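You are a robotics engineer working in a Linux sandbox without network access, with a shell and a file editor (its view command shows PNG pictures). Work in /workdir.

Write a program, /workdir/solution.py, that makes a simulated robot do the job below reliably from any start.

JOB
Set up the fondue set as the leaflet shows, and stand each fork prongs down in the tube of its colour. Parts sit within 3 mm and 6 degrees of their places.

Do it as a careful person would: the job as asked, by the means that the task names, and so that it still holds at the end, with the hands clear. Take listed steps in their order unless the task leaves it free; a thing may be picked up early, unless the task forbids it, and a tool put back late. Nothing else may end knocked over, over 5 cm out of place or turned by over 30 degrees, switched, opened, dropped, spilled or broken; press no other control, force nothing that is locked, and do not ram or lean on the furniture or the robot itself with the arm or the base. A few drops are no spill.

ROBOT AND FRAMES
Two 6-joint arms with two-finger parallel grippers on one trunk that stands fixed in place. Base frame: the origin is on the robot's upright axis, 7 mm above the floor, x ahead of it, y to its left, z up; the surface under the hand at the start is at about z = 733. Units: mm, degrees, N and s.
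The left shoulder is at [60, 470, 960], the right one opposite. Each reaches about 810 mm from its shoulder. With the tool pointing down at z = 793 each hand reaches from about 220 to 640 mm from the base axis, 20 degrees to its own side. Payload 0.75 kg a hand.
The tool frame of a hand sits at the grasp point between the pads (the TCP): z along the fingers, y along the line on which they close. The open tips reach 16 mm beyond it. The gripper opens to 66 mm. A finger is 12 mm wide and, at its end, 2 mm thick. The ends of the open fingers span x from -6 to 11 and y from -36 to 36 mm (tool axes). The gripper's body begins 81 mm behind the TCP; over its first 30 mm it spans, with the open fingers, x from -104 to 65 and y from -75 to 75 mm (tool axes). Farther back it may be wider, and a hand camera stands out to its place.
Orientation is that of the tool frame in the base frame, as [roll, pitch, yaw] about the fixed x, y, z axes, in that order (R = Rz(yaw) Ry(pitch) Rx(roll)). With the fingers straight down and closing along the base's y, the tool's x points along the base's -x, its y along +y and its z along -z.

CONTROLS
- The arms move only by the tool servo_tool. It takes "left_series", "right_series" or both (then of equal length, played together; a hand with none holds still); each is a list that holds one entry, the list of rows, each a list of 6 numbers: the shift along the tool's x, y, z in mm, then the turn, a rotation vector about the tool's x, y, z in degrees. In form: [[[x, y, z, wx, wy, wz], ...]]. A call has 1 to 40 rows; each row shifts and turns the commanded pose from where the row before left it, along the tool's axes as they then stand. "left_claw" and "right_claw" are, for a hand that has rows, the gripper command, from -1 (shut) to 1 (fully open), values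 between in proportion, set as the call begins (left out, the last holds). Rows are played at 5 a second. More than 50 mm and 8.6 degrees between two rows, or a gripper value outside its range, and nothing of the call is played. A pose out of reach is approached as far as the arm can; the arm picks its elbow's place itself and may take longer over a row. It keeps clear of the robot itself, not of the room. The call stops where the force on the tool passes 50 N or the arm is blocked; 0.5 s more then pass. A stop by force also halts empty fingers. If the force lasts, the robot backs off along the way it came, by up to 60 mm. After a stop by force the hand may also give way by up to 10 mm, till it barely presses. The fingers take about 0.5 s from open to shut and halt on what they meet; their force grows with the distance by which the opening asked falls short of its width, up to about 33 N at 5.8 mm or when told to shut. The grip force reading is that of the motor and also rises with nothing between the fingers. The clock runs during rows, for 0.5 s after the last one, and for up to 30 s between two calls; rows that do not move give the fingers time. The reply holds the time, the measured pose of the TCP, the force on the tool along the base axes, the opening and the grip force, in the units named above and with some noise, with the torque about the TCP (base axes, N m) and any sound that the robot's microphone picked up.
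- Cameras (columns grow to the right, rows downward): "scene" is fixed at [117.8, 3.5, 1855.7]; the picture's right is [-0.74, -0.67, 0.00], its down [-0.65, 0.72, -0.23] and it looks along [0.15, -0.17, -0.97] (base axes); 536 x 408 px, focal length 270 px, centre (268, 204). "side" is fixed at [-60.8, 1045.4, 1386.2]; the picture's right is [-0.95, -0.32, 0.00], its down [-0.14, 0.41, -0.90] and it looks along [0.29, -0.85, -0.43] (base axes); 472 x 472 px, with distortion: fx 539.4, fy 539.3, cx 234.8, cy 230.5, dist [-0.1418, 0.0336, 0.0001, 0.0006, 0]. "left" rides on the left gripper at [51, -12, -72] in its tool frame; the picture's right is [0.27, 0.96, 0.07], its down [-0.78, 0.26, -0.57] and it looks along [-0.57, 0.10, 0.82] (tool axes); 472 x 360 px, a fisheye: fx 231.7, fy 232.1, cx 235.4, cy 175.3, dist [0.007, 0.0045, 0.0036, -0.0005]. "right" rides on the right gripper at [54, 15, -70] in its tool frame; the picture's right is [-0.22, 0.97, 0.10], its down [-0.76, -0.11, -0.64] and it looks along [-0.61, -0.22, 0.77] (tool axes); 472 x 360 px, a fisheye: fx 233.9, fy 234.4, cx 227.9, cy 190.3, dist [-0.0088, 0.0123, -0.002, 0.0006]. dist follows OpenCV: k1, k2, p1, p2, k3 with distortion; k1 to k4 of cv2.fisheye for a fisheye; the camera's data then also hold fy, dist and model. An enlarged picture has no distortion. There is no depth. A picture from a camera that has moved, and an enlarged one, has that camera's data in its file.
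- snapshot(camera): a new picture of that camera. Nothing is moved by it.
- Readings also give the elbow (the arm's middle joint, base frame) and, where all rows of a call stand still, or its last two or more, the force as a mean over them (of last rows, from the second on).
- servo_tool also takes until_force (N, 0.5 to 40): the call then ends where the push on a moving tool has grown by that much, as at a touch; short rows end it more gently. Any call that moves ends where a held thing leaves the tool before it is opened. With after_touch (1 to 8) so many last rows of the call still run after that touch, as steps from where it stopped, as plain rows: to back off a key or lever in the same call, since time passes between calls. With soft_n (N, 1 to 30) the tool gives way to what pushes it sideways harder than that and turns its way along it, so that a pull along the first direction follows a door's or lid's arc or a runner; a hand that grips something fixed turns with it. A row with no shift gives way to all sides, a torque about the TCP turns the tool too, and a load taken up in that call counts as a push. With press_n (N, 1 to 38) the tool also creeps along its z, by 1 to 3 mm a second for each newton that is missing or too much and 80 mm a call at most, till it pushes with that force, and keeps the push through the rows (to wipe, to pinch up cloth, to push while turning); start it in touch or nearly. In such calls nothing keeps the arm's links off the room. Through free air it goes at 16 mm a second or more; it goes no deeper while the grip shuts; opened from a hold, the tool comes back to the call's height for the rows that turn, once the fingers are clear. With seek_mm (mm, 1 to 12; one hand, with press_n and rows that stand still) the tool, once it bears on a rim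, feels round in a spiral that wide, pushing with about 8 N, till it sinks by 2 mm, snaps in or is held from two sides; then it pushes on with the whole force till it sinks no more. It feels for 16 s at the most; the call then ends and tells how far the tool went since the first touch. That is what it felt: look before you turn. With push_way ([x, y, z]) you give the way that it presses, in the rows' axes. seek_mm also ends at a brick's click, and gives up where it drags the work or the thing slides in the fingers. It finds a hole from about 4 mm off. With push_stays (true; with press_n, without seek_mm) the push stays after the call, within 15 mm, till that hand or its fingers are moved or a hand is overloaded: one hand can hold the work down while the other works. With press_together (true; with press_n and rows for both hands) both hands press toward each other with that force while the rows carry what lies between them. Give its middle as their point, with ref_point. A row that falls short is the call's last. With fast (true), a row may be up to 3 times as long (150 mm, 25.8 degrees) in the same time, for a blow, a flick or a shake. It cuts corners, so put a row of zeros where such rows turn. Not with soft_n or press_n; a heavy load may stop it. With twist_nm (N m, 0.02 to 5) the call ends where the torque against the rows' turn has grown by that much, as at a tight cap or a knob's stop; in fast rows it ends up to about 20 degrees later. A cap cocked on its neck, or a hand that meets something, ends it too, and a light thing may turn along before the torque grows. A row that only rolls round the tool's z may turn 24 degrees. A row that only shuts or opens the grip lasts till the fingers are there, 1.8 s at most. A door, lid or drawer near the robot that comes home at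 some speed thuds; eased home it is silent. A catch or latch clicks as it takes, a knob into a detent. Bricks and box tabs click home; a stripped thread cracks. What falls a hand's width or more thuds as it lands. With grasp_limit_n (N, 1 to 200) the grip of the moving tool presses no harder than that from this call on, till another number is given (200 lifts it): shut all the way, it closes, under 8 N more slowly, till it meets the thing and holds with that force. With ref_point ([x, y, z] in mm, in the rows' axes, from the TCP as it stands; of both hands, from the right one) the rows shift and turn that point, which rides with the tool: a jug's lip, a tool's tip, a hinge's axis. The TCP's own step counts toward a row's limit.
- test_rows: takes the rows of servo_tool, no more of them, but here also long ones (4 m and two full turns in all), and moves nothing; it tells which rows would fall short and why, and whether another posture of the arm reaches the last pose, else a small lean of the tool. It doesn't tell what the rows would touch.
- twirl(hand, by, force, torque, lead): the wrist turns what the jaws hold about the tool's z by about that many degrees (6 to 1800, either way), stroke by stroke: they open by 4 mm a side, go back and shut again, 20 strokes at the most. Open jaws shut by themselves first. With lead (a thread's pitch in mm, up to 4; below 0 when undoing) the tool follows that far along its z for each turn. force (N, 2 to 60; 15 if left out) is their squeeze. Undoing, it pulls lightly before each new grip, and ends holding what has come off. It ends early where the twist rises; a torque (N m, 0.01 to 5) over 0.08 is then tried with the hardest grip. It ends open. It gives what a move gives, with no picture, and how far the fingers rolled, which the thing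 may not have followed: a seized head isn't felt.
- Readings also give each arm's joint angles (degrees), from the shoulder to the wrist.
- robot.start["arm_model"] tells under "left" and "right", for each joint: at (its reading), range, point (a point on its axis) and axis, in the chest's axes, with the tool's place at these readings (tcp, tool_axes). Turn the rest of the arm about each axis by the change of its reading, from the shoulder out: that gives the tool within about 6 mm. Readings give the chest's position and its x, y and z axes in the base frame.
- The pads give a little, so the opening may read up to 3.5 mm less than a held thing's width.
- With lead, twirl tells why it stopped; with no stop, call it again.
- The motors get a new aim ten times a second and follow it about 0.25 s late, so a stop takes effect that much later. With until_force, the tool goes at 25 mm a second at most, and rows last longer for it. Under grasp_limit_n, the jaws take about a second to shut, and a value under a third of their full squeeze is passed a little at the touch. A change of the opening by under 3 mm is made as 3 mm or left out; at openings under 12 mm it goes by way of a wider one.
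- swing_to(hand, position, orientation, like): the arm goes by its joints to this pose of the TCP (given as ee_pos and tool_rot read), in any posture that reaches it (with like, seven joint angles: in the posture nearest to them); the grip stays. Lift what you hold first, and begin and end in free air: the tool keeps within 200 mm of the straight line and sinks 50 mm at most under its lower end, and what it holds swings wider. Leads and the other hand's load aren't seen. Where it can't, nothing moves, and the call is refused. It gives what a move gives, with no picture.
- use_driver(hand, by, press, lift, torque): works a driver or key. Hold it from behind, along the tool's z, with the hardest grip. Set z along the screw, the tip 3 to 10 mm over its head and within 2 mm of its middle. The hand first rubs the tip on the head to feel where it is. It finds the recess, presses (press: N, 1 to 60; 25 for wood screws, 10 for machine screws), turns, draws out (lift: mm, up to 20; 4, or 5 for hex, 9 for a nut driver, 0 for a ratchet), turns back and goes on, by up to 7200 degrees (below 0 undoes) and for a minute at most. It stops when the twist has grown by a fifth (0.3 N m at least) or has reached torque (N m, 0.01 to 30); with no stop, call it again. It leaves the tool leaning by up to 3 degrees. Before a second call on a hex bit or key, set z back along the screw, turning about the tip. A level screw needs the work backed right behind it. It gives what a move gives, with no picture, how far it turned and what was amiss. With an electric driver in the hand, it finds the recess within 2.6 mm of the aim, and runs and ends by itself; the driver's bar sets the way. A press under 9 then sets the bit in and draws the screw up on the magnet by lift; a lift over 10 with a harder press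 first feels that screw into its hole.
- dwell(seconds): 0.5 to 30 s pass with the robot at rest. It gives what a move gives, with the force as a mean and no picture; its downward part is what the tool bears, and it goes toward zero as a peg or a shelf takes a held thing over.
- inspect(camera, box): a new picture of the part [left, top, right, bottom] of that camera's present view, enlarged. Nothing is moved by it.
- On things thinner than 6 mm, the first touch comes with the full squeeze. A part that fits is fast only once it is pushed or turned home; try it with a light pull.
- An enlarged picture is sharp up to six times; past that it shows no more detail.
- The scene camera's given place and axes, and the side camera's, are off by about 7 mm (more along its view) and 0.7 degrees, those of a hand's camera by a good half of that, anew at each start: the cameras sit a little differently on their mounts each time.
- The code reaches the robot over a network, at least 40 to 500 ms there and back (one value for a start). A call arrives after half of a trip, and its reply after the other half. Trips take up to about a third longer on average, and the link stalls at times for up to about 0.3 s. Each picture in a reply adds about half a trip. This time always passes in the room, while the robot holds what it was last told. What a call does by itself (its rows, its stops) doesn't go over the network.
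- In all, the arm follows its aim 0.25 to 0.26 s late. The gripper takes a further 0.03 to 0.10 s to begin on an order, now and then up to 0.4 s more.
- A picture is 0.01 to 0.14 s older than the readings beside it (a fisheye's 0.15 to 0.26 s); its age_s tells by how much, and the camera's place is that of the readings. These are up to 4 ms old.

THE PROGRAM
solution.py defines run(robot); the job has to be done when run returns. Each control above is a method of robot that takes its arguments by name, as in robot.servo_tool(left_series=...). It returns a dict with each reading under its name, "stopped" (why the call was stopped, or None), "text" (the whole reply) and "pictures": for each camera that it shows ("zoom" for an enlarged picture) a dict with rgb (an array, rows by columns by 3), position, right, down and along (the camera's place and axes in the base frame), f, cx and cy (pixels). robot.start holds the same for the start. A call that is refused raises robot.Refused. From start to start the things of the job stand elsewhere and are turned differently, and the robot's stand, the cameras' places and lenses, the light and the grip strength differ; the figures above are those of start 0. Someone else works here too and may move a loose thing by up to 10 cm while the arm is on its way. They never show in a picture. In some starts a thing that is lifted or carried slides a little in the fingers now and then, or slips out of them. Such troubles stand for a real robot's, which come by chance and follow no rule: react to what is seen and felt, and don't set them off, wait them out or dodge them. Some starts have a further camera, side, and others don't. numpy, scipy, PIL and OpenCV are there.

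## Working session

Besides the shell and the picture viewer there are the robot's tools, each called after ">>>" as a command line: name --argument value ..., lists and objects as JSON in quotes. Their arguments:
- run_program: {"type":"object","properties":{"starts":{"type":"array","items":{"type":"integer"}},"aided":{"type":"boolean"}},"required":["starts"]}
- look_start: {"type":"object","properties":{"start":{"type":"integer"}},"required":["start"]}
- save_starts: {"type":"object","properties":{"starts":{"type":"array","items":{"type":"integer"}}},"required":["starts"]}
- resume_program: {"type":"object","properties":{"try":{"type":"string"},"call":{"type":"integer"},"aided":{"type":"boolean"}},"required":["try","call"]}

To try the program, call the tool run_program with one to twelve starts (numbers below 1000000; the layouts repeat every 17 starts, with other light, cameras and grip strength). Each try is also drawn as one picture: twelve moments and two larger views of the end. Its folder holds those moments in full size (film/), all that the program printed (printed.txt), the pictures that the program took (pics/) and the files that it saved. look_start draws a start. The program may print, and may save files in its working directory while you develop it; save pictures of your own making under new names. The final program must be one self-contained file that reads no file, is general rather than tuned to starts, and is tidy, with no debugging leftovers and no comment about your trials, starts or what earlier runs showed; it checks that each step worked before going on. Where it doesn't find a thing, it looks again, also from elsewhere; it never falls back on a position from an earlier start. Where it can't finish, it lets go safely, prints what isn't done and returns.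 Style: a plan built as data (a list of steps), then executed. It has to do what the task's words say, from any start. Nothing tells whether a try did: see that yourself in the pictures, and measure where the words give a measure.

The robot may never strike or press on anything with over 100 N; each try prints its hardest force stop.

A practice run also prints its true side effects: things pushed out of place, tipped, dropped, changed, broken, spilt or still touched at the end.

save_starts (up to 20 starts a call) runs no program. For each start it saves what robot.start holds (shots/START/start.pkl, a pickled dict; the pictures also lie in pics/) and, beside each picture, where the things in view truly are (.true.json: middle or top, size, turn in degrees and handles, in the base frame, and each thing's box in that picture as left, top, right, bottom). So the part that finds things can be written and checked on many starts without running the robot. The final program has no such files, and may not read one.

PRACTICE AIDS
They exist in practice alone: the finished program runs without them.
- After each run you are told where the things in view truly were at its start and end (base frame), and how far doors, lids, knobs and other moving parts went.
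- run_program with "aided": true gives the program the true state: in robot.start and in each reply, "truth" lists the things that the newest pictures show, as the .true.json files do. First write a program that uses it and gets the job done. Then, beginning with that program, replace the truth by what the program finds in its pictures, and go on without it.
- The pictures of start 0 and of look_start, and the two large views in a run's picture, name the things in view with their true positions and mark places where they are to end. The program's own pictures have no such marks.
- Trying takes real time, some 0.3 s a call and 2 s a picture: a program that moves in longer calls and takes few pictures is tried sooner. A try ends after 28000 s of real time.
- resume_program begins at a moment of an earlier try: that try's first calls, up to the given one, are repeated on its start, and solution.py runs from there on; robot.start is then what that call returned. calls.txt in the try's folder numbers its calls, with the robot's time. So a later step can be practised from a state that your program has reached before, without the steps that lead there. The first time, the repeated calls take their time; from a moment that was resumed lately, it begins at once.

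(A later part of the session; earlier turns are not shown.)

View /workdir/v/m.png

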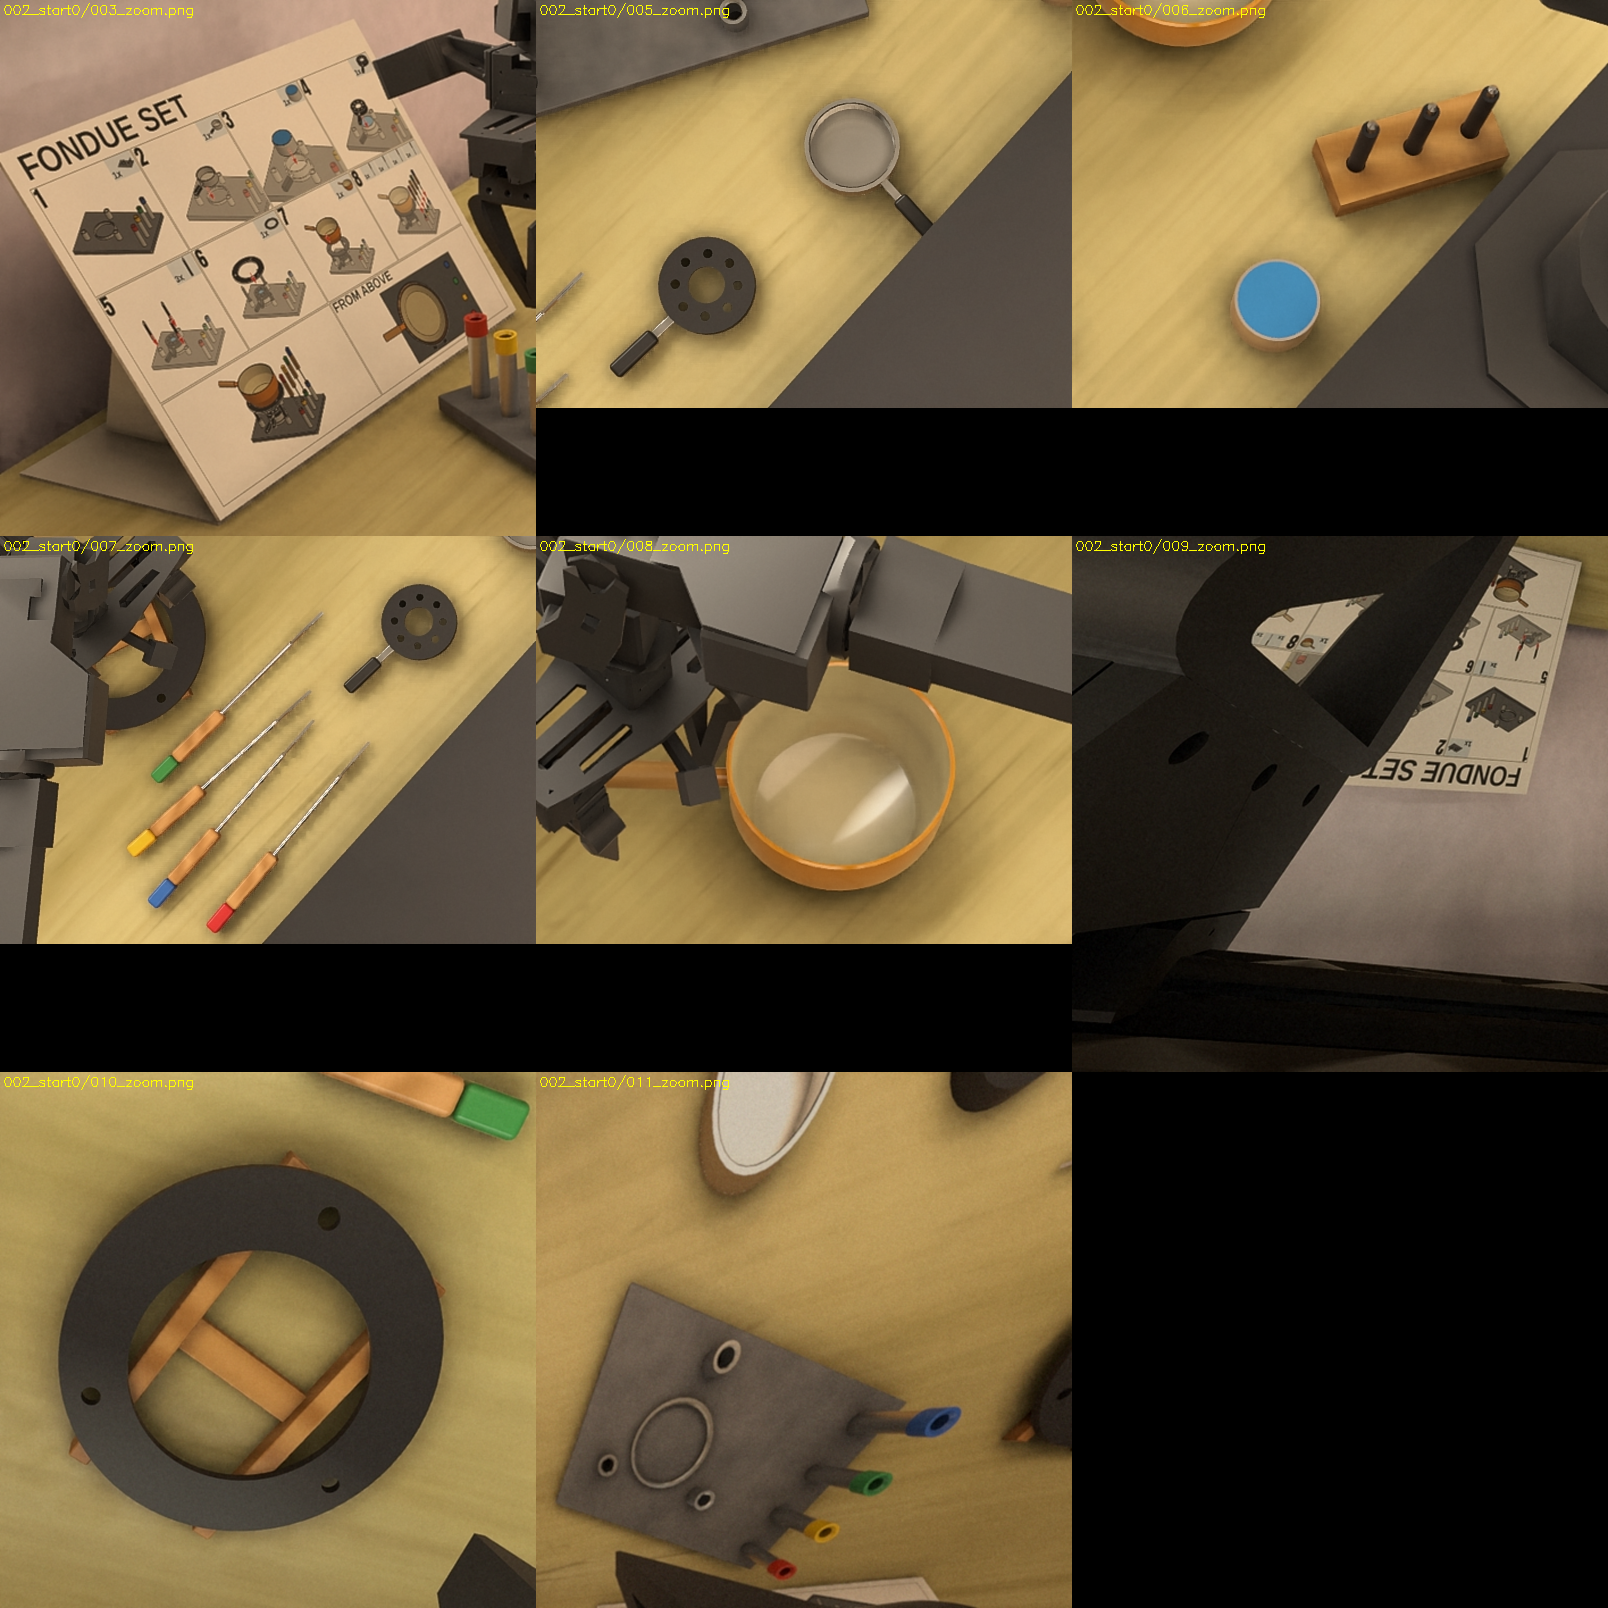

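View /workdir/v/all1.png

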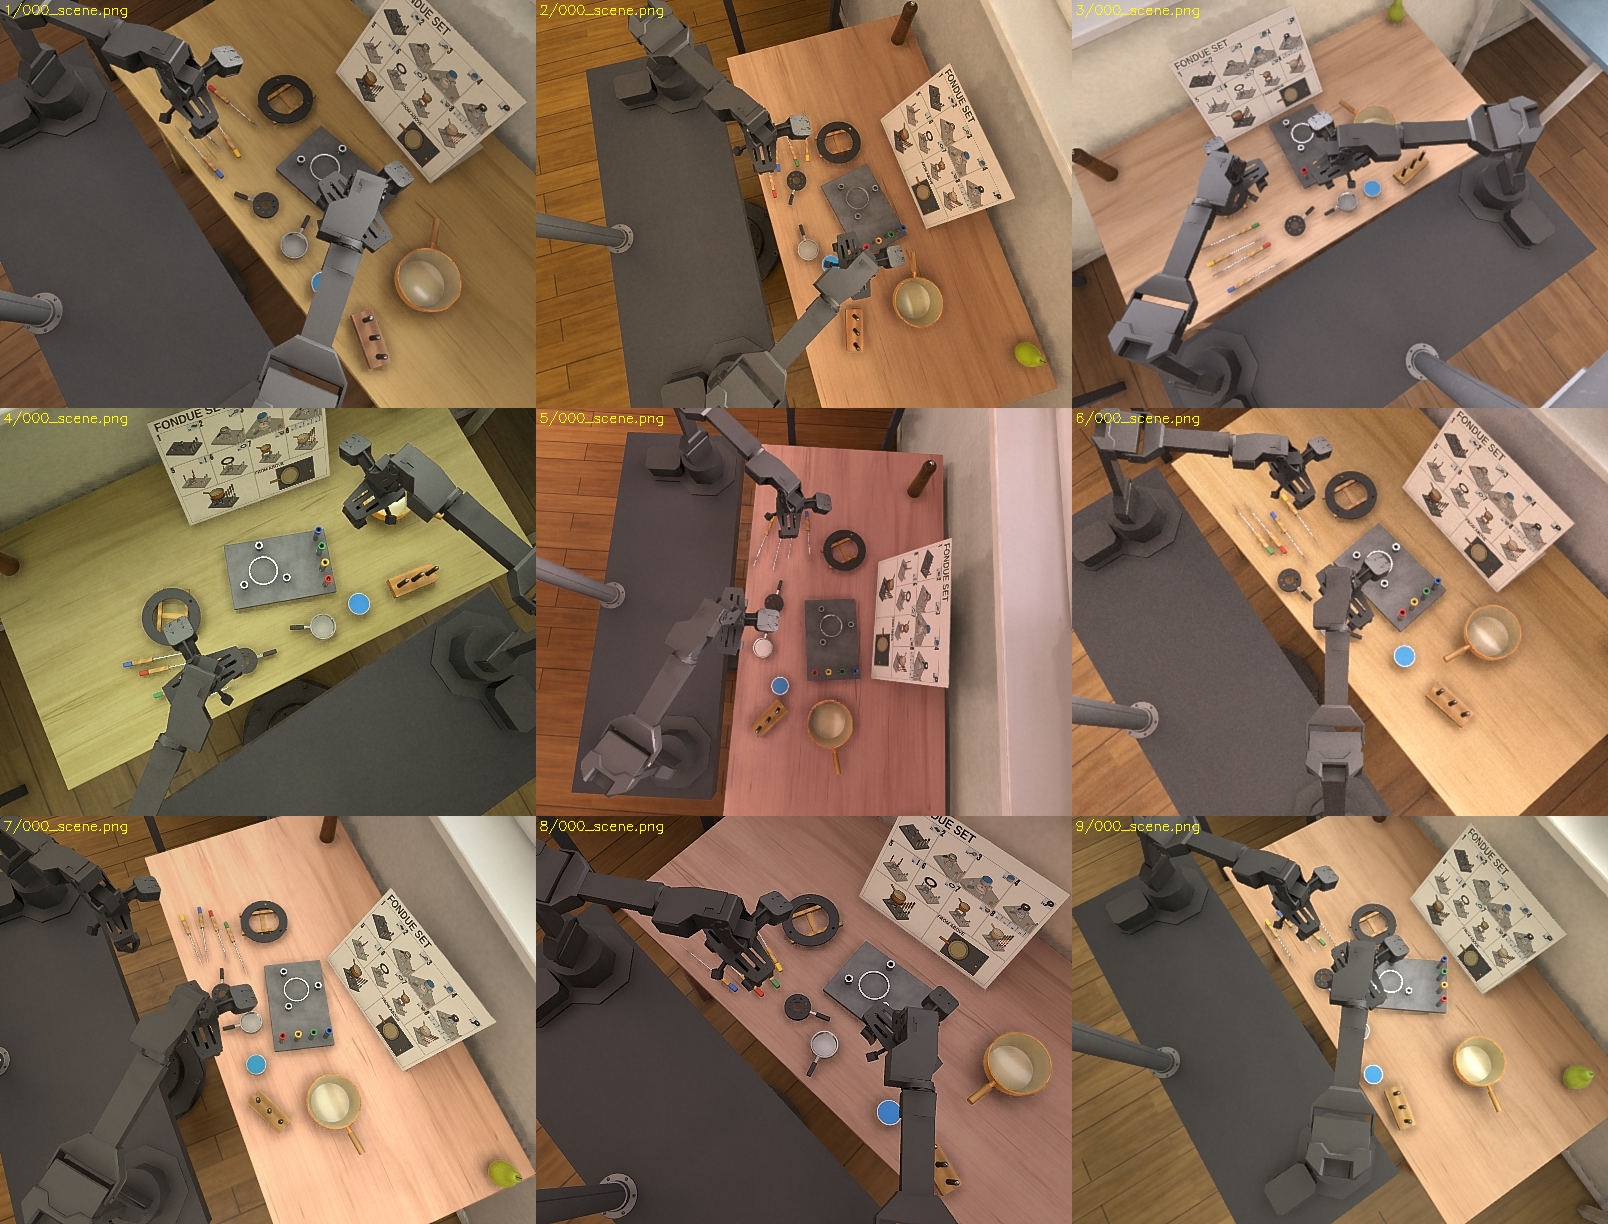

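View /workdir/v/all2.png

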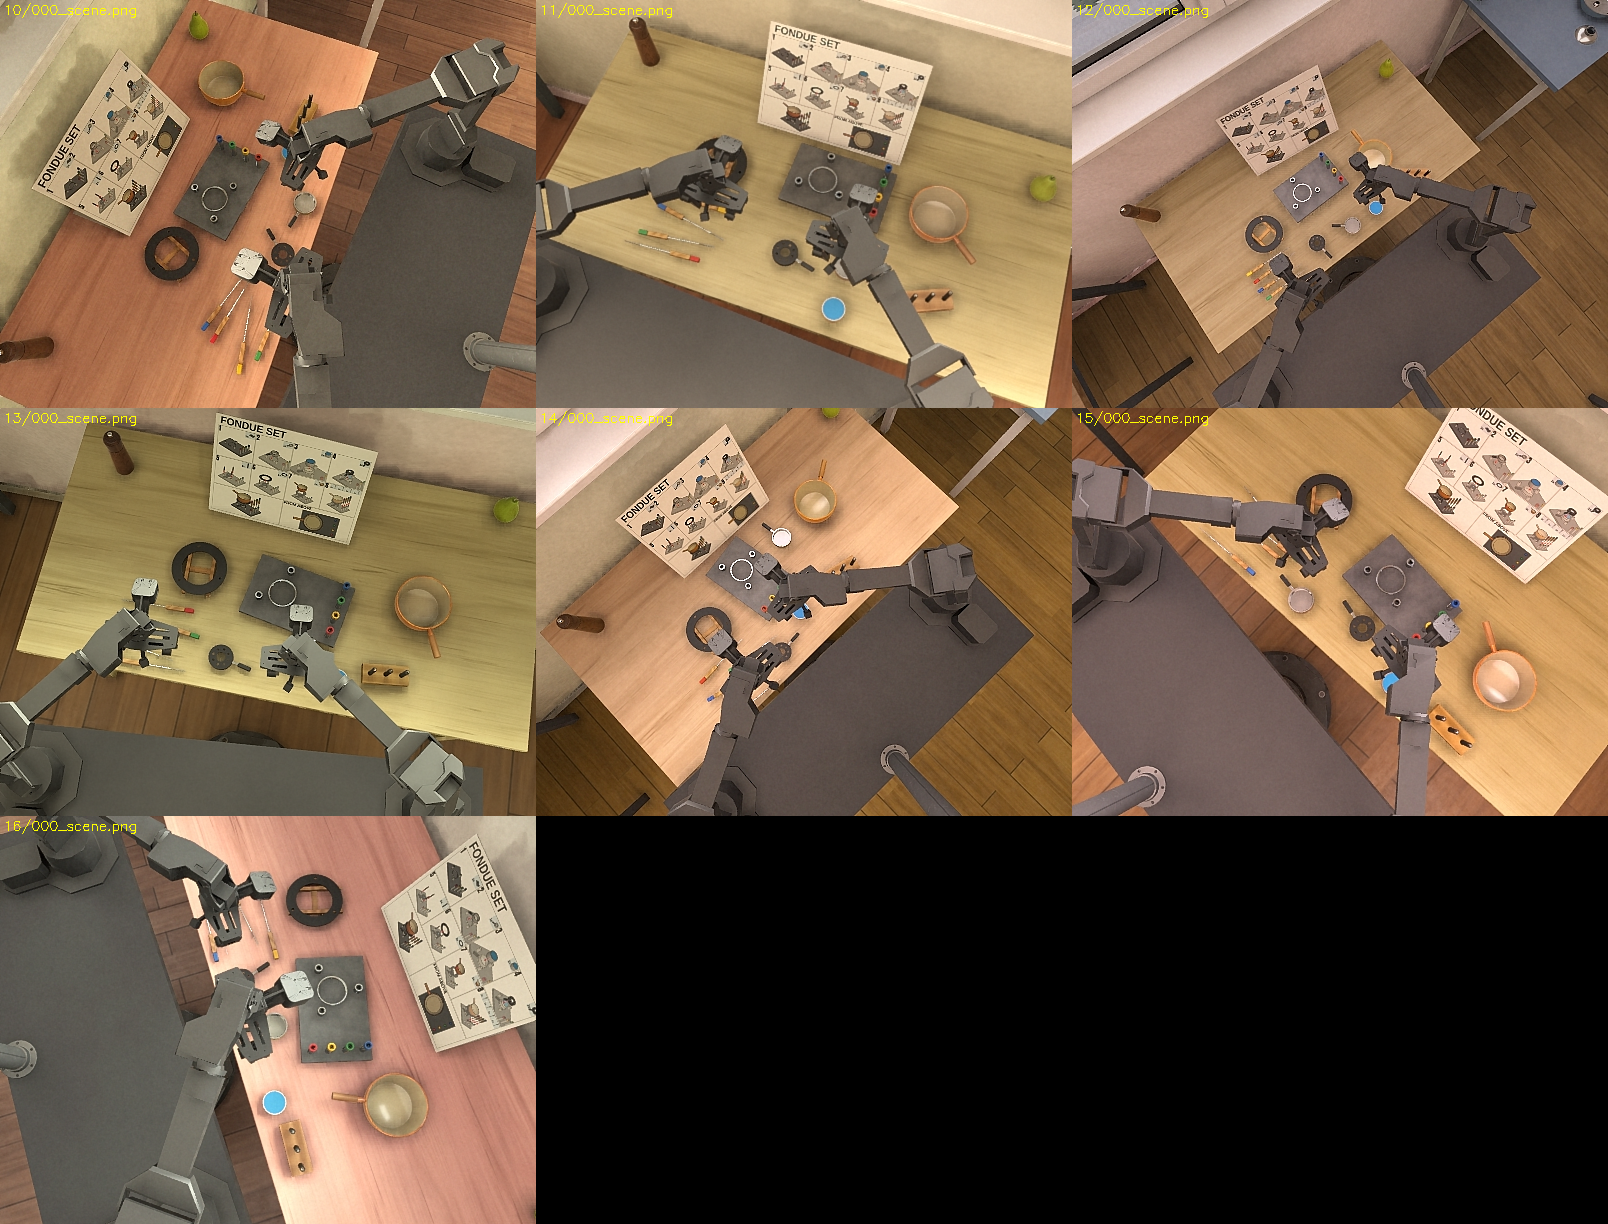

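```bash
cd /workdir; cat > tab.py <<'EOF'
import json,glob,pickle,numpy as np
from collections import defaultdict
D=defaultdict(list)
for s in range(17):
    T={}
    things=[]
    for f in glob.glob(f'shots/{s}/pics/*.true.json'):
        for t in json.load(open(f))['things']:
            k=(t['name'],tuple(t['centre']))
            if k not in T: T[k]=t
    for (n,c),t in T.items(): D[n].append((s,c,t['yaw'],t['size'],t['foot_top_z'],t['tilt']))
    st=pickle.load(open(f'shots/{s}/start.pkl','rb'))
    print(s,[ (k, np.round(p['position']).tolist(), round(p['f']), p['rgb'].shape[:2], p.get('model')) for k,p in st['pictures'].items() if k in('scene','side')], st['left_ee_pos'], st['right_ee_pos'], st['chest position'])
for n,l in D.items():
    print(n)
    for x in l: print('   ',*x)
EOF
python3 tab.py
cat > solution.py <<'EOF'
import numpy as np, json
def run(robot):
    p=robot.start['pictures']['scene']
    t=[t for t in robot.start['truth'] if t['name']=='leaflet'][0]
    c=np.array(t['centre']); a=np.radians(t['yaw']); u=np.array([np.cos(a),np.sin(a),0]); v=np.array([-np.sin(a),np.cos(a),0])
    def pr(X):
        d=X-p['position']; return np.array([d@p['right'],d@p['down']])/(d@p['along'])*p['f']+[p['cx'],p['cy']]
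    for i in (-140,0,140):
        for j in (-1,0,1):
            X=c+u*i+v*j*45-v*20+np.array([0,0,j*75.])
            q=pr(X); w=45
            try: robot.inspect(camera='scene', box=[float(max(0,q[0]-w)),float(max(0,q[1]-w*.76)),float(min(536,q[0]+w)),float(min(408,q[1]+w*.76))])
            except Exception as e: print(e)
EOF
```

```text
0 [('scene', [118.0, 4.0, 1856.0], 270, (408, 536), None), ('side', [-61.0, 1045.0, 1386.0], 539, (472, 472), 'radial')] [388.7, 153.2, 982.0] [448.3, -309.6, 1016.1] [0.0, 0.1, 960.1]
1 [('scene', [157.0, -343.0, 1807.0], 433, (408, 536), None), ('side', [218.0, 823.0, 1210.0], 368, (472, 472), 'radial')] [272.6, 101.4, 1062.6] [401.1, -229.8, 1016.7] [0.1, -0.1, 959.9]
2 [('scene', [309.0, -230.0, 1837.0], 326, (408, 536), None), ('side', [77.0, -1312.0, 1127.0], 595, (472, 472), 'radial')] [283.2, 64.5, 1064.6] [420.0, -240.8, 986.4] [0.1, -0.0, 959.9]
3 [('scene', [14.0, 102.0, 1788.0], 330, (408, 536), None), ('side', [258.0, 874.0, 1241.0], 422, (472, 472), 'radial')] [384.8, 164.0, 987.8] [280.8, -71.5, 1039.6] [0.0, 0.2, 960.1]
4 [('scene', [289.0, -28.0, 1865.0], 419, (408, 536), None), ('side', [24.0, -1040.0, 1229.0], 507, (472, 472), 'radial')] [346.3, 76.5, 1009.9] [462.0, -381.0, 1021.3] [0.1, -0.0, 960.1]
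5 [('scene', [434.0, -199.0, 1873.0], 321, (408, 536), None), ('side', [-172.0, 1967.0, 1594.0], 583, (472, 472), 'radial')] [365.3, 203.0, 977.0] [266.7, -113.0, 1067.7] [-0.1, -0.1, 959.9]
6 [('scene', [164.0, -356.0, 2140.0], 516, (408, 536), None), ('side', [261.0, -865.0, 1294.0], 417, (472, 472), 'radial')] [418.3, 222.8, 992.9] [339.0, -101.2, 1030.3] [0.2, -0.1, 959.9]
7 [('scene', [394.0, -462.0, 1801.0], 360, (408, 536), None), ('side', [491.0, -1087.0, 1072.0], 380, (472, 472), 'radial')] [280.1, 78.2, 1049.6] [354.5, -223.0, 1069.6] [-0.0, 0.0, 959.9]
8 [('scene', [121.0, -242.0, 1862.0], 466, (408, 536), None), ('side', [97.0, -1314.0, 1257.0], 554, (472, 472), 'radial')] [271.8, 101.9, 1074.1] [373.1, -189.2, 1014.3] [0.1, 0.3, 960.2]
9 [('scene', [123.0, -381.0, 1833.0], 352, (408, 536), None), ('side', [174.0, -1091.0, 1182.0], 411, (472, 472), 'radial')] [287.0, 45.2, 1050.9] [306.5, -178.2, 1067.7] [-0.2, 0.2, 959.9]
10 [('scene', [302.0, 159.0, 1795.0], 363, (408, 536), None), ('side', [83.0, -899.0, 1191.0], 407, (472, 472), 'radial')] [270.7, 105.5, 1070.7] [378.2, -177.1, 984.5] [-0.1, 0.2, 960.0]
11 [('scene', [-13.0, -203.0, 2136.0], 560, (408, 536), None), ('side', [123.0, -901.0, 1249.0], 471, (472, 472), 'radial')] [334.1, 116.6, 1030.1] [310.7, -168.9, 1067.4] [-0.0, -0.1, 960.0]
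12 [('scene', [294.0, -41.0, 1885.0], 271, (408, 536), None), ('side', [231.0, 808.0, 1155.0], 403, (472, 472), 'radial')] [275.1, 94.5, 1063.0] [393.1, -262.0, 977.9] [-0.1, 0.1, 959.9]
13 [('scene', [151.0, -62.0, 2237.0], 560, (408, 536), None), ('side', [390.0, 831.0, 1325.0], 388, (472, 472), 'radial')] [364.7, 206.0, 1042.8] [337.3, -108.4, 1021.9] [-0.0, 0.0, 960.0]
14 [('scene', [232.0, -12.0, 1859.0], 321, (408, 536), None), ('side', [125.0, -969.0, 1270.0], 435, (472, 472), 'radial')] [270.2, 106.1, 1068.5] [340.5, -95.6, 1036.4] [0.0, 0.0, 959.9]
15 [('scene', [266.0, -124.0, 1868.0], 436, (408, 536), None), ('side', [188.0, -889.0, 1252.0], 457, (472, 472), 'radial')] [390.7, 148.6, 948.2] [384.7, -162.6, 970.2] [-0.1, 0.0, 959.9]
16 [('scene', [296.0, -325.0, 1820.0], 422, (408, 536), None), ('side', [56.0, -1212.0, 1439.0], 572, (472, 472), 'radial')] [344.5, 80.3, 975.4] [313.2, -166.1, 1083.4] [0.1, -0.0, 960.1]
slate slab
    0 (468.0, -141.0, 777.0) 60.0 [280.0, 180.0, 87.0] [733.0, 820.0] 0
    1 (549.0, -80.0, 782.0) -78.0 [280.0, 180.0, 87.0] [738.0, 825.0] 0
    2 (560.0, -86.0, 777.0) -77.0 [280.0, 180.0, 87.0] [733.0, 820.0] 0
    3 (547.0, -91.0, 776.0) 177.0 [280.0, 180.0, 87.0] [732.0, 819.0] 0
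    4 (515.0, -206.0, 775.0) -113.0 [280.0, 180.0, 87.0] [731.0, 818.0] 0
    5 (527.0, -100.0, 776.0) -85.0 [280.0, 180.0, 87.0] [733.0, 820.0] 0
    6 (547.0, -30.0, 781.0) -83.0 [280.0, 180.0, 87.0] [738.0, 825.0] 0
    7 (634.0, -161.0, 782.0) -107.0 [280.0, 180.0, 87.0] [739.0, 826.0] 0
    8 (553.0, -72.0, 778.0) -84.0 [280.0, 180.0, 87.0] [735.0, 822.0] 0
    9 (534.0, -162.0, 774.0) -38.0 [280.0, 180.0, 87.0] [731.0, 818.0] 0
    10 (589.0, -117.0, 780.0) -91.0 [280.0, 180.0, 87.0] [736.0, 823.0] 0
    11 (603.0, -80.0, 782.0) -89.0 [280.0, 180.0, 87.0] [738.0, 825.0] 0
    12 (593.0, -117.0, 782.0) -89.0 [280.0, 180.0, 87.0] [738.0, 825.0] 0
    13 (582.0, -120.0, 777.0) -106.0 [280.0, 180.0, 87.0] [734.0, 821.0] 0
    14 (538.0, -55.0, 783.0) -168.0 [280.0, 180.0, 87.0] [740.0, 827.0] 0
    15 (555.0, -44.0, 776.0) -91.0 [280.0, 180.0, 87.0] [732.0, 819.0] 0
    16 (549.0, -128.0, 781.0) -108.0 [280.0, 180.0, 87.0] [738.0, 825.0] 0
burner cup
    0 (236.0, -132.0, 744.0) -96.0 [68.0, 122.0, 22.0] [733.0, 755.0] 0
    1 (376.0, -150.0, 749.0) 120.0 [68.0, 122.0, 22.0] [738.0, 760.0] 0
    2 (345.0, -143.0, 744.0) -177.0 [68.0, 122.0, 22.0] [733.0, 755.0] 0
    3 (296.0, -63.0, 743.0) 179.0 [68.0, 122.0, 22.0] [732.0, 754.0] 0
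    4 (333.0, -193.0, 742.0) 149.0 [68.0, 122.0, 22.0] [731.0, 753.0] 0
    5 (293.0, -116.0, 744.0) 173.0 [68.0, 122.0, 22.0] [733.0, 755.0] 0
    6 (344.0, -82.0, 749.0) 34.0 [68.0, 122.0, 22.0] [738.0, 760.0] 0
    7 (452.0, -151.0, 750.0) -100.0 [68.0, 122.0, 22.0] [739.0, 761.0] 0
    8 (324.0, -60.0, 746.0) -71.0 [68.0, 122.0, 22.0] [735.0, 757.0] 0
    9 (326.0, -186.0, 742.0) 163.0 [68.0, 122.0, 22.0] [731.0, 753.0] 0
    10 (346.0, -156.0, 747.0) 173.0 [68.0, 122.0, 22.0] [736.0, 758.0] 0
    11 (427.0, -173.0, 749.0) 102.0 [68.0, 122.0, 22.0] [738.0, 760.0] 0
    12 (368.0, -137.0, 749.0) 144.0 [68.0, 122.0, 22.0] [738.0, 760.0] 0
    13 (412.0, -115.0, 745.0) 169.0 [68.0, 122.0, 22.0] [734.0, 756.0] 0
    14 (604.0, -226.0, 751.0) 100.0 [68.0, 122.0, 22.0] [740.0, 762.0] 0
    15 (342.0, 144.0, 743.0) 178.0 [68.0, 122.0, 22.0] [732.0, 754.0] 0
    16 (362.0, -114.0, 749.0) -102.0 [68.0, 122.0, 22.0] [738.0, 760.0] 0
fuel paste tin
    0 (240.0, -341.0, 747.0) -70.0 [59.0, 59.0, 28.0] [733.0, 761.0] 0
    1 (356.0, -282.0, 752.0) 31.0 [59.0, 59.0, 28.0] [738.0, 766.0] 0
    2 (405.0, -233.0, 747.0) -73.0 [59.0, 59.0, 28.0] [733.0, 761.0] 0
    3 (285.0, -183.0, 746.0) -112.0 [59.0, 59.0, 28.0] [732.0, 760.0] 0
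    4 (317.0, -329.0, 745.0) 64.0 [59.0, 59.0, 28.0] [731.0, 759.0] 0
    5 (357.0, -267.0, 747.0) -21.0 [59.0, 59.0, 28.0] [733.0, 761.0] 0
    6 (441.0, -241.0, 752.0) -77.0 [59.0, 59.0, 28.0] [738.0, 766.0] 0
    7 (441.0, -282.0, 753.0) -127.0 [59.0, 59.0, 28.0] [739.0, 767.0] 0
    8 (343.0, -275.0, 749.0) 35.0 [59.0, 59.0, 28.0] [735.0, 763.0] 0
    9 (277.0, -350.0, 745.0) -77.0 [59.0, 59.0, 28.0] [731.0, 759.0] 0
    10 (451.0, -310.0, 750.0) -51.0 [59.0, 59.0, 28.0] [736.0, 764.0] 0
    11 (283.0, -184.0, 752.0) -94.0 [59.0, 59.0, 28.0] [738.0, 766.0] 0
    12 (352.0, -282.0, 752.0) 106.0 [59.0, 59.0, 28.0] [738.0, 766.0] 0
    13 (368.0, -243.0, 748.0) -42.0 [59.0, 59.0, 28.0] [734.0, 762.0] 0
    14 (336.0, -102.0, 754.0) 27.0 [59.0, 59.0, 28.0] [740.0, 768.0] 0
    15 (376.0, -204.0, 746.0) 168.0 [59.0, 59.0, 28.0] [732.0, 760.0] 0
    16 (321.0, -301.0, 752.0) -157.0 [59.0, 59.0, 28.0] [738.0, 766.0] 0
burner cover
    0 (274.0, 34.0, 741.0) 176.0 [68.0, 122.0, 15.0] [733.0, 748.0] 0
    1 (338.0, -12.0, 746.0) -145.0 [68.0, 122.0, 15.0] [738.0, 753.0] 0
    2 (353.0, 48.0, 741.0) -29.0 [68.0, 122.0, 15.0] [733.0, 748.0] 0
    3 (326.0, 72.0, 740.0) 14.0 [68.0, 122.0, 15.0] [732.0, 747.0] 0
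    4 (349.0, -19.0, 739.0) -15.0 [68.0, 122.0, 15.0] [731.0, 746.0] 0
    5 (324.0, 44.0, 740.0) 166.0 [68.0, 122.0, 15.0] [733.0, 748.0] 0
    6 (313.0, 98.0, 745.0) 12.0 [68.0, 122.0, 15.0] [738.0, 753.0] 0
    7 (443.0, -8.0, 746.0) 160.0 [68.0, 122.0, 15.0] [739.0, 754.0] 0
    8 (381.0, 43.0, 742.0) 24.0 [68.0, 122.0, 15.0] [735.0, 750.0] 0
    9 (322.0, -28.0, 738.0) -7.0 [68.0, 122.0, 15.0] [731.0, 746.0] 0
    10 (358.0, -29.0, 744.0) 57.0 [68.0, 122.0, 15.0] [736.0, 751.0] 0
    11 (373.0, -43.0, 746.0) -12.0 [68.0, 122.0, 15.0] [738.0, 753.0] 0
    12 (357.0, 0.0, 746.0) -82.0 [68.0, 122.0, 15.0] [738.0, 753.0] 0
    13 (393.0, 47.0, 741.0) -18.0 [68.0, 122.0, 15.0] [734.0, 749.0] 0
    14 (277.0, 15.0, 747.0) 6.0 [68.0, 122.0, 15.0] [740.0, 755.0] 0
    15 (417.0, -18.0, 740.0) 172.0 [68.0, 122.0, 15.0] [732.0, 747.0] 0
    16 (378.0, 32.0, 745.0) 105.0 [68.0, 122.0, 15.0] [738.0, 753.0] 0
stove leg
    0 (264.0, -453.0, 783.0) -74.0 [12.0, 12.0, 89.0] [738.0, 827.0] 0
    0 (243.0, -489.0, 783.0) 43.0 [12.0, 12.0, 89.0] [738.0, 827.0] 0
    0 (221.0, -526.0, 783.0) 84.0 [12.0, 12.0, 89.0] [738.0, 827.0] 0
    1 (388.0, -404.0, 788.0) 178.0 [12.0, 12.0, 89.0] [743.0, 832.0] 0
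    1 (376.0, -445.0, 788.0) -36.0 [12.0, 12.0, 89.0] [743.0, 832.0] 0
    1 (364.0, -485.0, 788.0) 86.0 [12.0, 12.0, 89.0] [743.0, 832.0] 0
    2 (435.0, -406.0, 783.0) -150.0 [12.0, 12.0, 89.0] [738.0, 827.0] 0
    2 (425.0, -447.0, 783.0) -45.0 [12.0, 12.0, 89.0] [738.0, 827.0] 0
    2 (415.0, -487.0, 783.0) 27.0 [12.0, 12.0, 89.0] [738.0, 827.0] 0
    3 (269.0, -297.0, 782.0) 29.0 [12.0, 12.0, 89.0] [737.0, 826.0] 0
    3 (276.0, -338.0, 782.0) 55.0 [12.0, 12.0, 89.0] [737.0, 826.0] 0
    3 (283.0, -379.0, 782.0) -73.0 [12.0, 12.0, 89.0] [737.0, 826.0] 0
    4 (300.0, -448.0, 781.0) -49.0 [12.0, 12.0, 89.0] [736.0, 825.0] 0
    4 (292.0, -489.0, 781.0) -78.0 [12.0, 12.0, 89.0] [736.0, 825.0] 0
    4 (285.0, -531.0, 781.0) -134.0 [12.0, 12.0, 89.0] [736.0, 825.0] 0
    5 (356.0, -345.0, 782.0) -82.0 [12.0, 12.0, 89.0] [738.0, 827.0] 0
    5 (327.0, -375.0, 782.0) -135.0 [12.0, 12.0, 89.0] [738.0, 827.0] 0
    5 (298.0, -406.0, 782.0) -68.0 [12.0, 12.0, 89.0] [738.0, 827.0] 0
    6 (455.0, -372.0, 787.0) -111.0 [12.0, 12.0, 89.0] [743.0, 832.0] 0
    6 (464.0, -413.0, 787.0) 32.0 [12.0, 12.0, 89.0] [743.0, 832.0] 0
    6 (473.0, -454.0, 787.0) -16.0 [12.0, 12.0, 89.0] [743.0, 832.0] 0
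    7 (404.0, -379.0, 788.0) -172.0 [12.0, 12.0, 89.0] [744.0, 833.0] 0
    7 (421.0, -418.0, 788.0) -131.0 [12.0, 12.0, 89.0] [744.0, 833.0] 0
    7 (438.0, -456.0, 788.0) -89.0 [12.0, 12.0, 89.0] [744.0, 833.0] 0
    8 (350.0, -390.0, 784.0) -95.0 [12.0, 12.0, 89.0] [740.0, 829.0] 0
    8 (340.0, -431.0, 784.0) 130.0 [12.0, 12.0, 89.0] [740.0, 829.0] 0
    8 (329.0, -471.0, 784.0) -102.0 [12.0, 12.0, 89.0] [740.0, 829.0] 0
    9 (299.0, -434.0, 780.0) 160.0 [12.0, 12.0, 89.0] [736.0, 825.0] 0
    9 (289.0, -475.0, 780.0) -79.0 [12.0, 12.0, 89.0] [736.0, 825.0] 0
    9 (280.0, -516.0, 780.0) 171.0 [12.0, 12.0, 89.0] [736.0, 825.0] 0
    10 (467.0, -402.0, 786.0) -102.0 [12.0, 12.0, 89.0] [741.0, 830.0] 0
    10 (468.0, -444.0, 786.0) 35.0 [12.0, 12.0, 89.0] [741.0, 830.0] 0
    10 (469.0, -486.0, 786.0) 162.0 [12.0, 12.0, 89.0] [741.0, 830.0] 0
    11 (371.0, -355.0, 788.0) -54.0 [12.0, 12.0, 89.0] [743.0, 832.0] 0
    11 (389.0, -393.0, 788.0) 44.0 [12.0, 12.0, 89.0] [743.0, 832.0] 0
    11 (408.0, -430.0, 788.0) 103.0 [12.0, 12.0, 89.0] [743.0, 832.0] 0
    12 (389.0, -476.0, 788.0) -102.0 [12.0, 12.0, 89.0] [743.0, 832.0] 0
    12 (363.0, -509.0, 788.0) -85.0 [12.0, 12.0, 89.0] [743.0, 832.0] 0
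    12 (336.0, -542.0, 788.0) -9.0 [12.0, 12.0, 89.0] [743.0, 832.0] 0
    13 (395.0, -330.0, 783.0) 54.0 [12.0, 12.0, 89.0] [739.0, 828.0] 0
    13 (396.0, -372.0, 783.0) -57.0 [12.0, 12.0, 89.0] [739.0, 828.0] 0
    13 (397.0, -414.0, 783.0) -91.0 [12.0, 12.0, 89.0] [739.0, 828.0] 0
    14 (353.0, -265.0, 789.0) -135.0 [12.0, 12.0, 89.0] [745.0, 834.0] 0
    14 (345.0, -307.0, 789.0) -33.0 [12.0, 12.0, 89.0] [745.0, 834.0] 0
    14 (338.0, -348.0, 789.0) 62.0 [12.0, 12.0, 89.0] [745.0, 834.0] 0
    15 (404.0, -339.0, 782.0) 23.0 [12.0, 12.0, 89.0] [737.0, 826.0] 0
    15 (407.0, -381.0, 782.0) 87.0 [12.0, 12.0, 89.0] [737.0, 826.0] 0
    15 (409.0, -422.0, 782.0) 108.0 [12.0, 12.0, 89.0] [737.0, 826.0] 0
    16 (336.0, -377.0, 787.0) -7.0 [12.0, 12.0, 89.0] [743.0, 832.0] 0
    16 (332.0, -419.0, 787.0) 129.0 [12.0, 12.0, 89.0] [743.0, 832.0] 0
    16 (327.0, -461.0, 787.0) -21.0 [12.0, 12.0, 89.0] [743.0, 832.0] 0
iron ring
    0 (460.0, 202.0, 748.0) 83.0 [156.0, 156.0, 5.0] [745.0, 750.0] 0
    1 (573.0, 199.0, 753.0) 104.0 [156.0, 156.0, 5.0] [750.0, 755.0] 0
    2 (544.0, 170.0, 748.0) -54.0 [156.0, 156.0, 5.0] [745.0, 750.0] 0
    3 (542.0, 241.0, 747.0) -71.0 [156.0, 156.0, 5.0] [744.0, 749.0] 0
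    4 (561.0, 109.0, 746.0) 67.0 [156.0, 156.0, 5.0] [743.0, 748.0] 0
    5 (562.0, 226.0, 747.0) -21.0 [156.0, 156.0, 5.0] [745.0, 750.0] 0
    6 (604.0, 241.0, 752.0) 108.0 [156.0, 156.0, 5.0] [750.0, 755.0] 0
    7 (656.0, 147.0, 753.0) 92.0 [156.0, 156.0, 5.0] [751.0, 756.0] 0
    8 (564.0, 224.0, 749.0) 83.0 [156.0, 156.0, 5.0] [747.0, 752.0] 0
    9 (575.0, 72.0, 745.0) 78.0 [156.0, 156.0, 5.0] [743.0, 748.0] 0
    10 (623.0, 125.0, 751.0) 100.0 [156.0, 156.0, 5.0] [748.0, 753.0] 0
    11 (548.0, 250.0, 753.0) -65.0 [156.0, 156.0, 5.0] [750.0, 755.0] 0
    12 (547.0, 158.0, 753.0) 125.0 [156.0, 156.0, 5.0] [750.0, 755.0] 0
    13 (646.0, 162.0, 748.0) -82.0 [156.0, 156.0, 5.0] [746.0, 751.0] 0
    14 (502.0, 176.0, 754.0) -84.0 [156.0, 156.0, 5.0] [752.0, 757.0] 0
    15 (571.0, 290.0, 747.0) 135.0 [156.0, 156.0, 5.0] [744.0, 749.0] 0
    16 (617.0, 174.0, 752.0) 95.0 [156.0, 156.0, 5.0] [750.0, 755.0] 0
small caquelon
    0 (485.0, -463.0, 767.0) -136.0 [227.0, 144.0, 67.0] [733.0, 800.0] 0
    1 (590.0, -385.0, 772.0) -138.0 [227.0, 144.0, 67.0] [738.0, 805.0] 0
    2 (642.0, -370.0, 767.0) -102.0 [227.0, 144.0, 67.0] [733.0, 800.0] 0
    3 (504.0, -301.0, 766.0) -160.0 [227.0, 144.0, 67.0] [732.0, 799.0] 0
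    4 (488.0, -586.0, 765.0) 29.0 [227.0, 144.0, 67.0] [731.0, 798.0] 0
    5 (534.0, -416.0, 766.0) 102.0 [227.0, 144.0, 67.0] [733.0, 800.0] 0
    6 (628.0, -323.0, 771.0) -5.0 [227.0, 144.0, 67.0] [738.0, 805.0] 0
    7 (594.0, -505.0, 772.0) 93.0 [227.0, 144.0, 67.0] [739.0, 806.0] 0
    8 (600.0, -397.0, 768.0) -7.0 [227.0, 144.0, 67.0] [735.0, 802.0] 0
    9 (549.0, -533.0, 764.0) 73.0 [227.0, 144.0, 67.0] [731.0, 798.0] 0
    10 (716.0, -427.0, 770.0) 2.0 [227.0, 144.0, 67.0] [736.0, 803.0] 0
    11 (583.0, -382.0, 772.0) 50.0 [227.0, 144.0, 67.0] [738.0, 805.0] 0
    12 (565.0, -406.0, 772.0) -179.0 [227.0, 144.0, 67.0] [738.0, 805.0] 0
    13 (557.0, -469.0, 767.0) 16.0 [227.0, 144.0, 67.0] [734.0, 801.0] 0
    14 (610.0, -434.0, 773.0) 125.0 [227.0, 144.0, 67.0] [740.0, 807.0] 0
    15 (603.0, -342.0, 766.0) -116.0 [227.0, 144.0, 67.0] [732.0, 799.0] 0
    16 (554.0, -388.0, 771.0) -28.0 [227.0, 144.0, 67.0] [738.0, 805.0] 0
long fork
    0 (279.0, 237.0, 739.0) -88.0 [12.0, 12.0, 205.0] [733.0, 746.0] 90
    0 (228.0, 217.0, 739.0) -88.0 [12.0, 12.0, 205.0] [733.0, 746.0] 90
    0 (347.0, 163.0, 739.0) -92.0 [12.0, 12.0, 205.0] [733.0, 746.0] 90
    0 (312.0, 220.0, 739.0) -95.0 [12.0, 12.0, 205.0] [733.0, 746.0] 90
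    1 (286.0, 196.0, 744.0) 98.0 [12.0, 12.0, 205.0] [738.0, 751.0] 90
    1 (441.0, 258.0, 744.0) -76.0 [12.0, 12.0, 205.0] [738.0, 751.0] 90
    1 (324.0, 271.0, 744.0) -81.0 [12.0, 12.0, 205.0] [738.0, 751.0] 90
    1 (373.0, 223.0, 744.0) 89.0 [12.0, 12.0, 205.0] [738.0, 751.0] 90
    2 (326.0, 221.0, 739.0) 84.0 [12.0, 12.0, 205.0] [733.0, 746.0] 90
    2 (281.0, 134.0, 739.0) 90.0 [12.0, 12.0, 205.0] [733.0, 746.0] 90
    2 (374.0, 223.0, 739.0) 96.0 [12.0, 12.0, 205.0] [733.0, 746.0] 90
    2 (441.0, 231.0, 739.0) 79.0 [12.0, 12.0, 205.0] [733.0, 746.0] 90
    3 (246.0, 277.0, 738.0) -93.0 [12.0, 12.0, 205.0] [732.0, 744.0] 90
    3 (316.0, 297.0, 738.0) 88.0 [12.0, 12.0, 205.0] [732.0, 744.0] 90
    3 (403.0, 296.0, 738.0) 83.0 [12.0, 12.0, 205.0] [732.0, 744.0] 90
    3 (349.0, 297.0, 738.0) -95.0 [12.0, 12.0, 205.0] [732.0, 744.0] 90
    4 (483.0, 188.0, 737.0) -111.0 [12.0, 12.0, 205.0] [731.0, 744.0] 90
    4 (442.0, 163.0, 737.0) -110.0 [12.0, 12.0, 205.0] [731.0, 744.0] 90
    4 (382.0, 157.0, 737.0) -104.0 [12.0, 12.0, 205.0] [731.0, 744.0] 90
    4 (331.0, 144.0, 737.0) -100.0 [12.0, 12.0, 205.0] [731.0, 744.0] 90
    5 (428.0, 275.0, 739.0) -84.0 [12.0, 12.0, 205.0] [733.0, 745.0] 90
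    5 (323.0, 244.0, 739.0) -100.0 [12.0, 12.0, 205.0] [733.0, 745.0] 90
    5 (369.0, 289.0, 739.0) -96.0 [12.0, 12.0, 205.0] [733.0, 745.0] 90
    5 (263.0, 251.0, 739.0) -107.0 [12.0, 12.0, 205.0] [733.0, 745.0] 90
    6 (381.0, 231.0, 744.0) -90.0 [12.0, 12.0, 205.0] [738.0, 750.0] 90
    6 (338.0, 303.0, 744.0) 94.0 [12.0, 12.0, 205.0] [738.0, 750.0] 90
    6 (305.0, 322.0, 744.0) 93.0 [12.0, 12.0, 205.0] [738.0, 750.0] 90
    6 (438.0, 260.0, 744.0) -90.0 [12.0, 12.0, 205.0] [738.0, 750.0] 90
    7 (456.0, 189.0, 745.0) -103.0 [12.0, 12.0, 205.0] [739.0, 751.0] 90
    7 (500.0, 160.0, 745.0) -94.0 [12.0, 12.0, 205.0] [739.0, 751.0] 90
    7 (534.0, 99.0, 745.0) -92.0 [12.0, 12.0, 205.0] [739.0, 751.0] 90
    7 (412.0, 184.0, 745.0) -91.0 [12.0, 12.0, 205.0] [739.0, 751.0] 90
    8 (276.0, 312.0, 741.0) 97.0 [12.0, 12.0, 205.0] [735.0, 747.0] 90
    8 (322.0, 255.0, 741.0) 93.0 [12.0, 12.0, 205.0] [735.0, 747.0] 90
    8 (380.0, 244.0, 741.0) 86.0 [12.0, 12.0, 205.0] [735.0, 747.0] 90
    8 (433.0, 269.0, 741.0) 76.0 [12.0, 12.0, 205.0] [735.0, 747.0] 90
    9 (338.0, 198.0, 737.0) -82.0 [12.0, 12.0, 205.0] [731.0, 743.0] 90
    9 (424.0, 104.0, 737.0) 88.0 [12.0, 12.0, 205.0] [731.0, 743.0] 90
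    9 (376.0, 202.0, 737.0) 100.0 [12.0, 12.0, 205.0] [731.0, 743.0] 90
    9 (273.0, 189.0, 737.0) -90.0 [12.0, 12.0, 205.0] [731.0, 743.0] 90
    10 (424.0, 169.0, 742.0) -101.0 [12.0, 12.0, 205.0] [736.0, 749.0] 90
    10 (396.0, 185.0, 742.0) -95.0 [12.0, 12.0, 205.0] [736.0, 749.0] 90
    10 (282.0, 171.0, 742.0) -87.0 [12.0, 12.0, 205.0] [736.0, 749.0] 90
    10 (333.0, 225.0, 742.0) -73.0 [12.0, 12.0, 205.0] [736.0, 749.0] 90
    11 (366.0, 249.0, 744.0) -98.0 [12.0, 12.0, 205.0] [738.0, 750.0] 90
    11 (268.0, 284.0, 744.0) 96.0 [12.0, 12.0, 205.0] [738.0, 750.0] 90
    11 (309.0, 263.0, 744.0) -81.0 [12.0, 12.0, 205.0] [738.0, 750.0] 90
    11 (422.0, 274.0, 744.0) 93.0 [12.0, 12.0, 205.0] [738.0, 750.0] 90
    12 (360.0, 208.0, 744.0) -94.0 [12.0, 12.0, 205.0] [738.0, 751.0] 90
    12 (407.0, 202.0, 744.0) -89.0 [12.0, 12.0, 205.0] [738.0, 751.0] 90
    12 (325.0, 198.0, 744.0) -89.0 [12.0, 12.0, 205.0] [738.0, 751.0] 90
    12 (445.0, 208.0, 744.0) -93.0 [12.0, 12.0, 205.0] [738.0, 751.0] 90
    13 (406.0, 301.0, 740.0) -105.0 [12.0, 12.0, 205.0] [734.0, 746.0] 90
    13 (529.0, 265.0, 740.0) 86.0 [12.0, 12.0, 205.0] [734.0, 746.0] 90
    13 (473.0, 239.0, 740.0) 77.0 [12.0, 12.0, 205.0] [734.0, 746.0] 90
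    13 (362.0, 266.0, 740.0) -94.0 [12.0, 12.0, 205.0] [734.0, 746.0] 90
    14 (301.0, 237.0, 746.0) -102.0 [12.0, 12.0, 205.0] [740.0, 752.0] 90
    14 (392.0, 216.0, 746.0) -85.0 [12.0, 12.0, 205.0] [740.0, 752.0] 90
    14 (338.0, 117.0, 746.0) -95.0 [12.0, 12.0, 205.0] [740.0, 752.0] 90
    14 (216.0, 209.0, 746.0) -93.0 [12.0, 12.0, 205.0] [740.0, 752.0] 90
    15 (278.0, 357.0, 739.0) 98.0 [12.0, 12.0, 205.0] [732.0, 745.0] 90
    15 (430.0, 370.0, 739.0) 89.0 [12.0, 12.0, 205.0] [732.0, 745.0] 90
    15 (390.0, 303.0, 739.0) 100.0 [12.0, 12.0, 205.0] [732.0, 745.0] 90
    15 (359.0, 326.0, 739.0) 99.0 [12.0, 12.0, 205.0] [732.0, 745.0] 90
    16 (319.0, 203.0, 744.0) 83.0 [12.0, 12.0, 205.0] [738.0, 750.0] 90
    16 (350.0, 212.0, 744.0) -95.0 [12.0, 12.0, 205.0] [738.0, 750.0] 90
    16 (419.0, 212.0, 744.0) -85.0 [12.0, 12.0, 205.0] [738.0, 750.0] 90
    16 (471.0, 154.0, 744.0) 84.0 [12.0, 12.0, 205.0] [738.0, 750.0] 90
wooden rest
    0 (464.0, 201.0, 739.0) -112.0 [80.0, 150.0, 12.0] [733.0, 745.0] 0
    1 (576.0, 196.0, 744.0) -86.0 [80.0, 150.0, 12.0] [738.0, 750.0] 0
    2 (541.0, 173.0, 739.0) -89.0 [80.0, 150.0, 12.0] [733.0, 745.0] 0
    3 (538.0, 238.0, 738.0) -92.0 [80.0, 150.0, 12.0] [732.0, 744.0] 0
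    4 (562.0, 105.0, 737.0) -124.0 [80.0, 150.0, 12.0] [731.0, 743.0] 0
    5 (559.0, 224.0, 739.0) -62.0 [80.0, 150.0, 12.0] [733.0, 745.0] 0
    6 (602.0, 244.0, 744.0) -94.0 [80.0, 150.0, 12.0] [738.0, 750.0] 0
    9 (572.0, 72.0, 737.0) -95.0 [80.0, 150.0, 12.0] [731.0, 743.0] 0
    11 (551.0, 252.0, 744.0) -85.0 [80.0, 150.0, 12.0] [738.0, 750.0] 0
    12 (547.0, 160.0, 744.0) -78.0 [80.0, 150.0, 12.0] [738.0, 750.0] 0
    13 (644.0, 161.0, 740.0) -93.0 [80.0, 150.0, 12.0] [734.0, 746.0] 0
    14 (498.0, 179.0, 746.0) -92.0 [80.0, 150.0, 12.0] [740.0, 752.0] 0
    15 (572.0, 286.0, 738.0) -46.0 [80.0, 150.0, 12.0] [732.0, 744.0] 0
    16 (620.0, 176.0, 744.0) -108.0 [80.0, 150.0, 12.0] [738.0, 750.0] 0
leg block
    0 (243.0, -489.0, 746.0) -120.0 [124.0, 52.0, 25.0] [733.0, 758.0] 0
    1 (376.0, -445.0, 751.0) -106.0 [124.0, 52.0, 25.0] [738.0, 763.0] 0
    2 (425.0, -447.0, 746.0) -104.0 [124.0, 52.0, 25.0] [733.0, 758.0] 0
    3 (276.0, -338.0, 745.0) -81.0 [124.0, 52.0, 25.0] [732.0, 757.0] 0
    4 (292.0, -489.0, 744.0) -100.0 [124.0, 52.0, 25.0] [731.0, 756.0] 0
    5 (327.0, -375.0, 745.0) -133.0 [124.0, 52.0, 25.0] [733.0, 758.0] 0
    6 (464.0, -413.0, 750.0) -78.0 [124.0, 52.0, 25.0] [738.0, 763.0] 0
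    7 (421.0, -418.0, 751.0) -67.0 [124.0, 52.0, 25.0] [739.0, 764.0] 0
    8 (340.0, -431.0, 747.0) -105.0 [124.0, 52.0, 25.0] [735.0, 760.0] 0
    9 (289.0, -475.0, 743.0) -103.0 [124.0, 52.0, 25.0] [731.0, 756.0] 0
    10 (468.0, -444.0, 749.0) -89.0 [124.0, 52.0, 25.0] [736.0, 761.0] 0
    11 (389.0, -393.0, 751.0) -64.0 [124.0, 52.0, 25.0] [738.0, 763.0] 0
    12 (363.0, -509.0, 751.0) -128.0 [124.0, 52.0, 25.0] [738.0, 763.0] 0
    13 (396.0, -372.0, 746.0) -89.0 [124.0, 52.0, 25.0] [734.0, 759.0] 0
    14 (345.0, -307.0, 752.0) -100.0 [124.0, 52.0, 25.0] [740.0, 765.0] 0
    15 (407.0, -381.0, 745.0) -87.0 [124.0, 52.0, 25.0] [732.0, 757.0] 0
    16 (332.0, -419.0, 750.0) -96.0 [124.0, 52.0, 25.0] [738.0, 763.0] 0
leaflet
    0 (758.0, -66.0, 866.0) -94.0 [420.0, 193.0, 265.0] [733.0, 999.0] 0
    4 (805.0, -291.0, 864.0) -102.0 [420.0, 193.0, 265.0] [731.0, 997.0] 0
```

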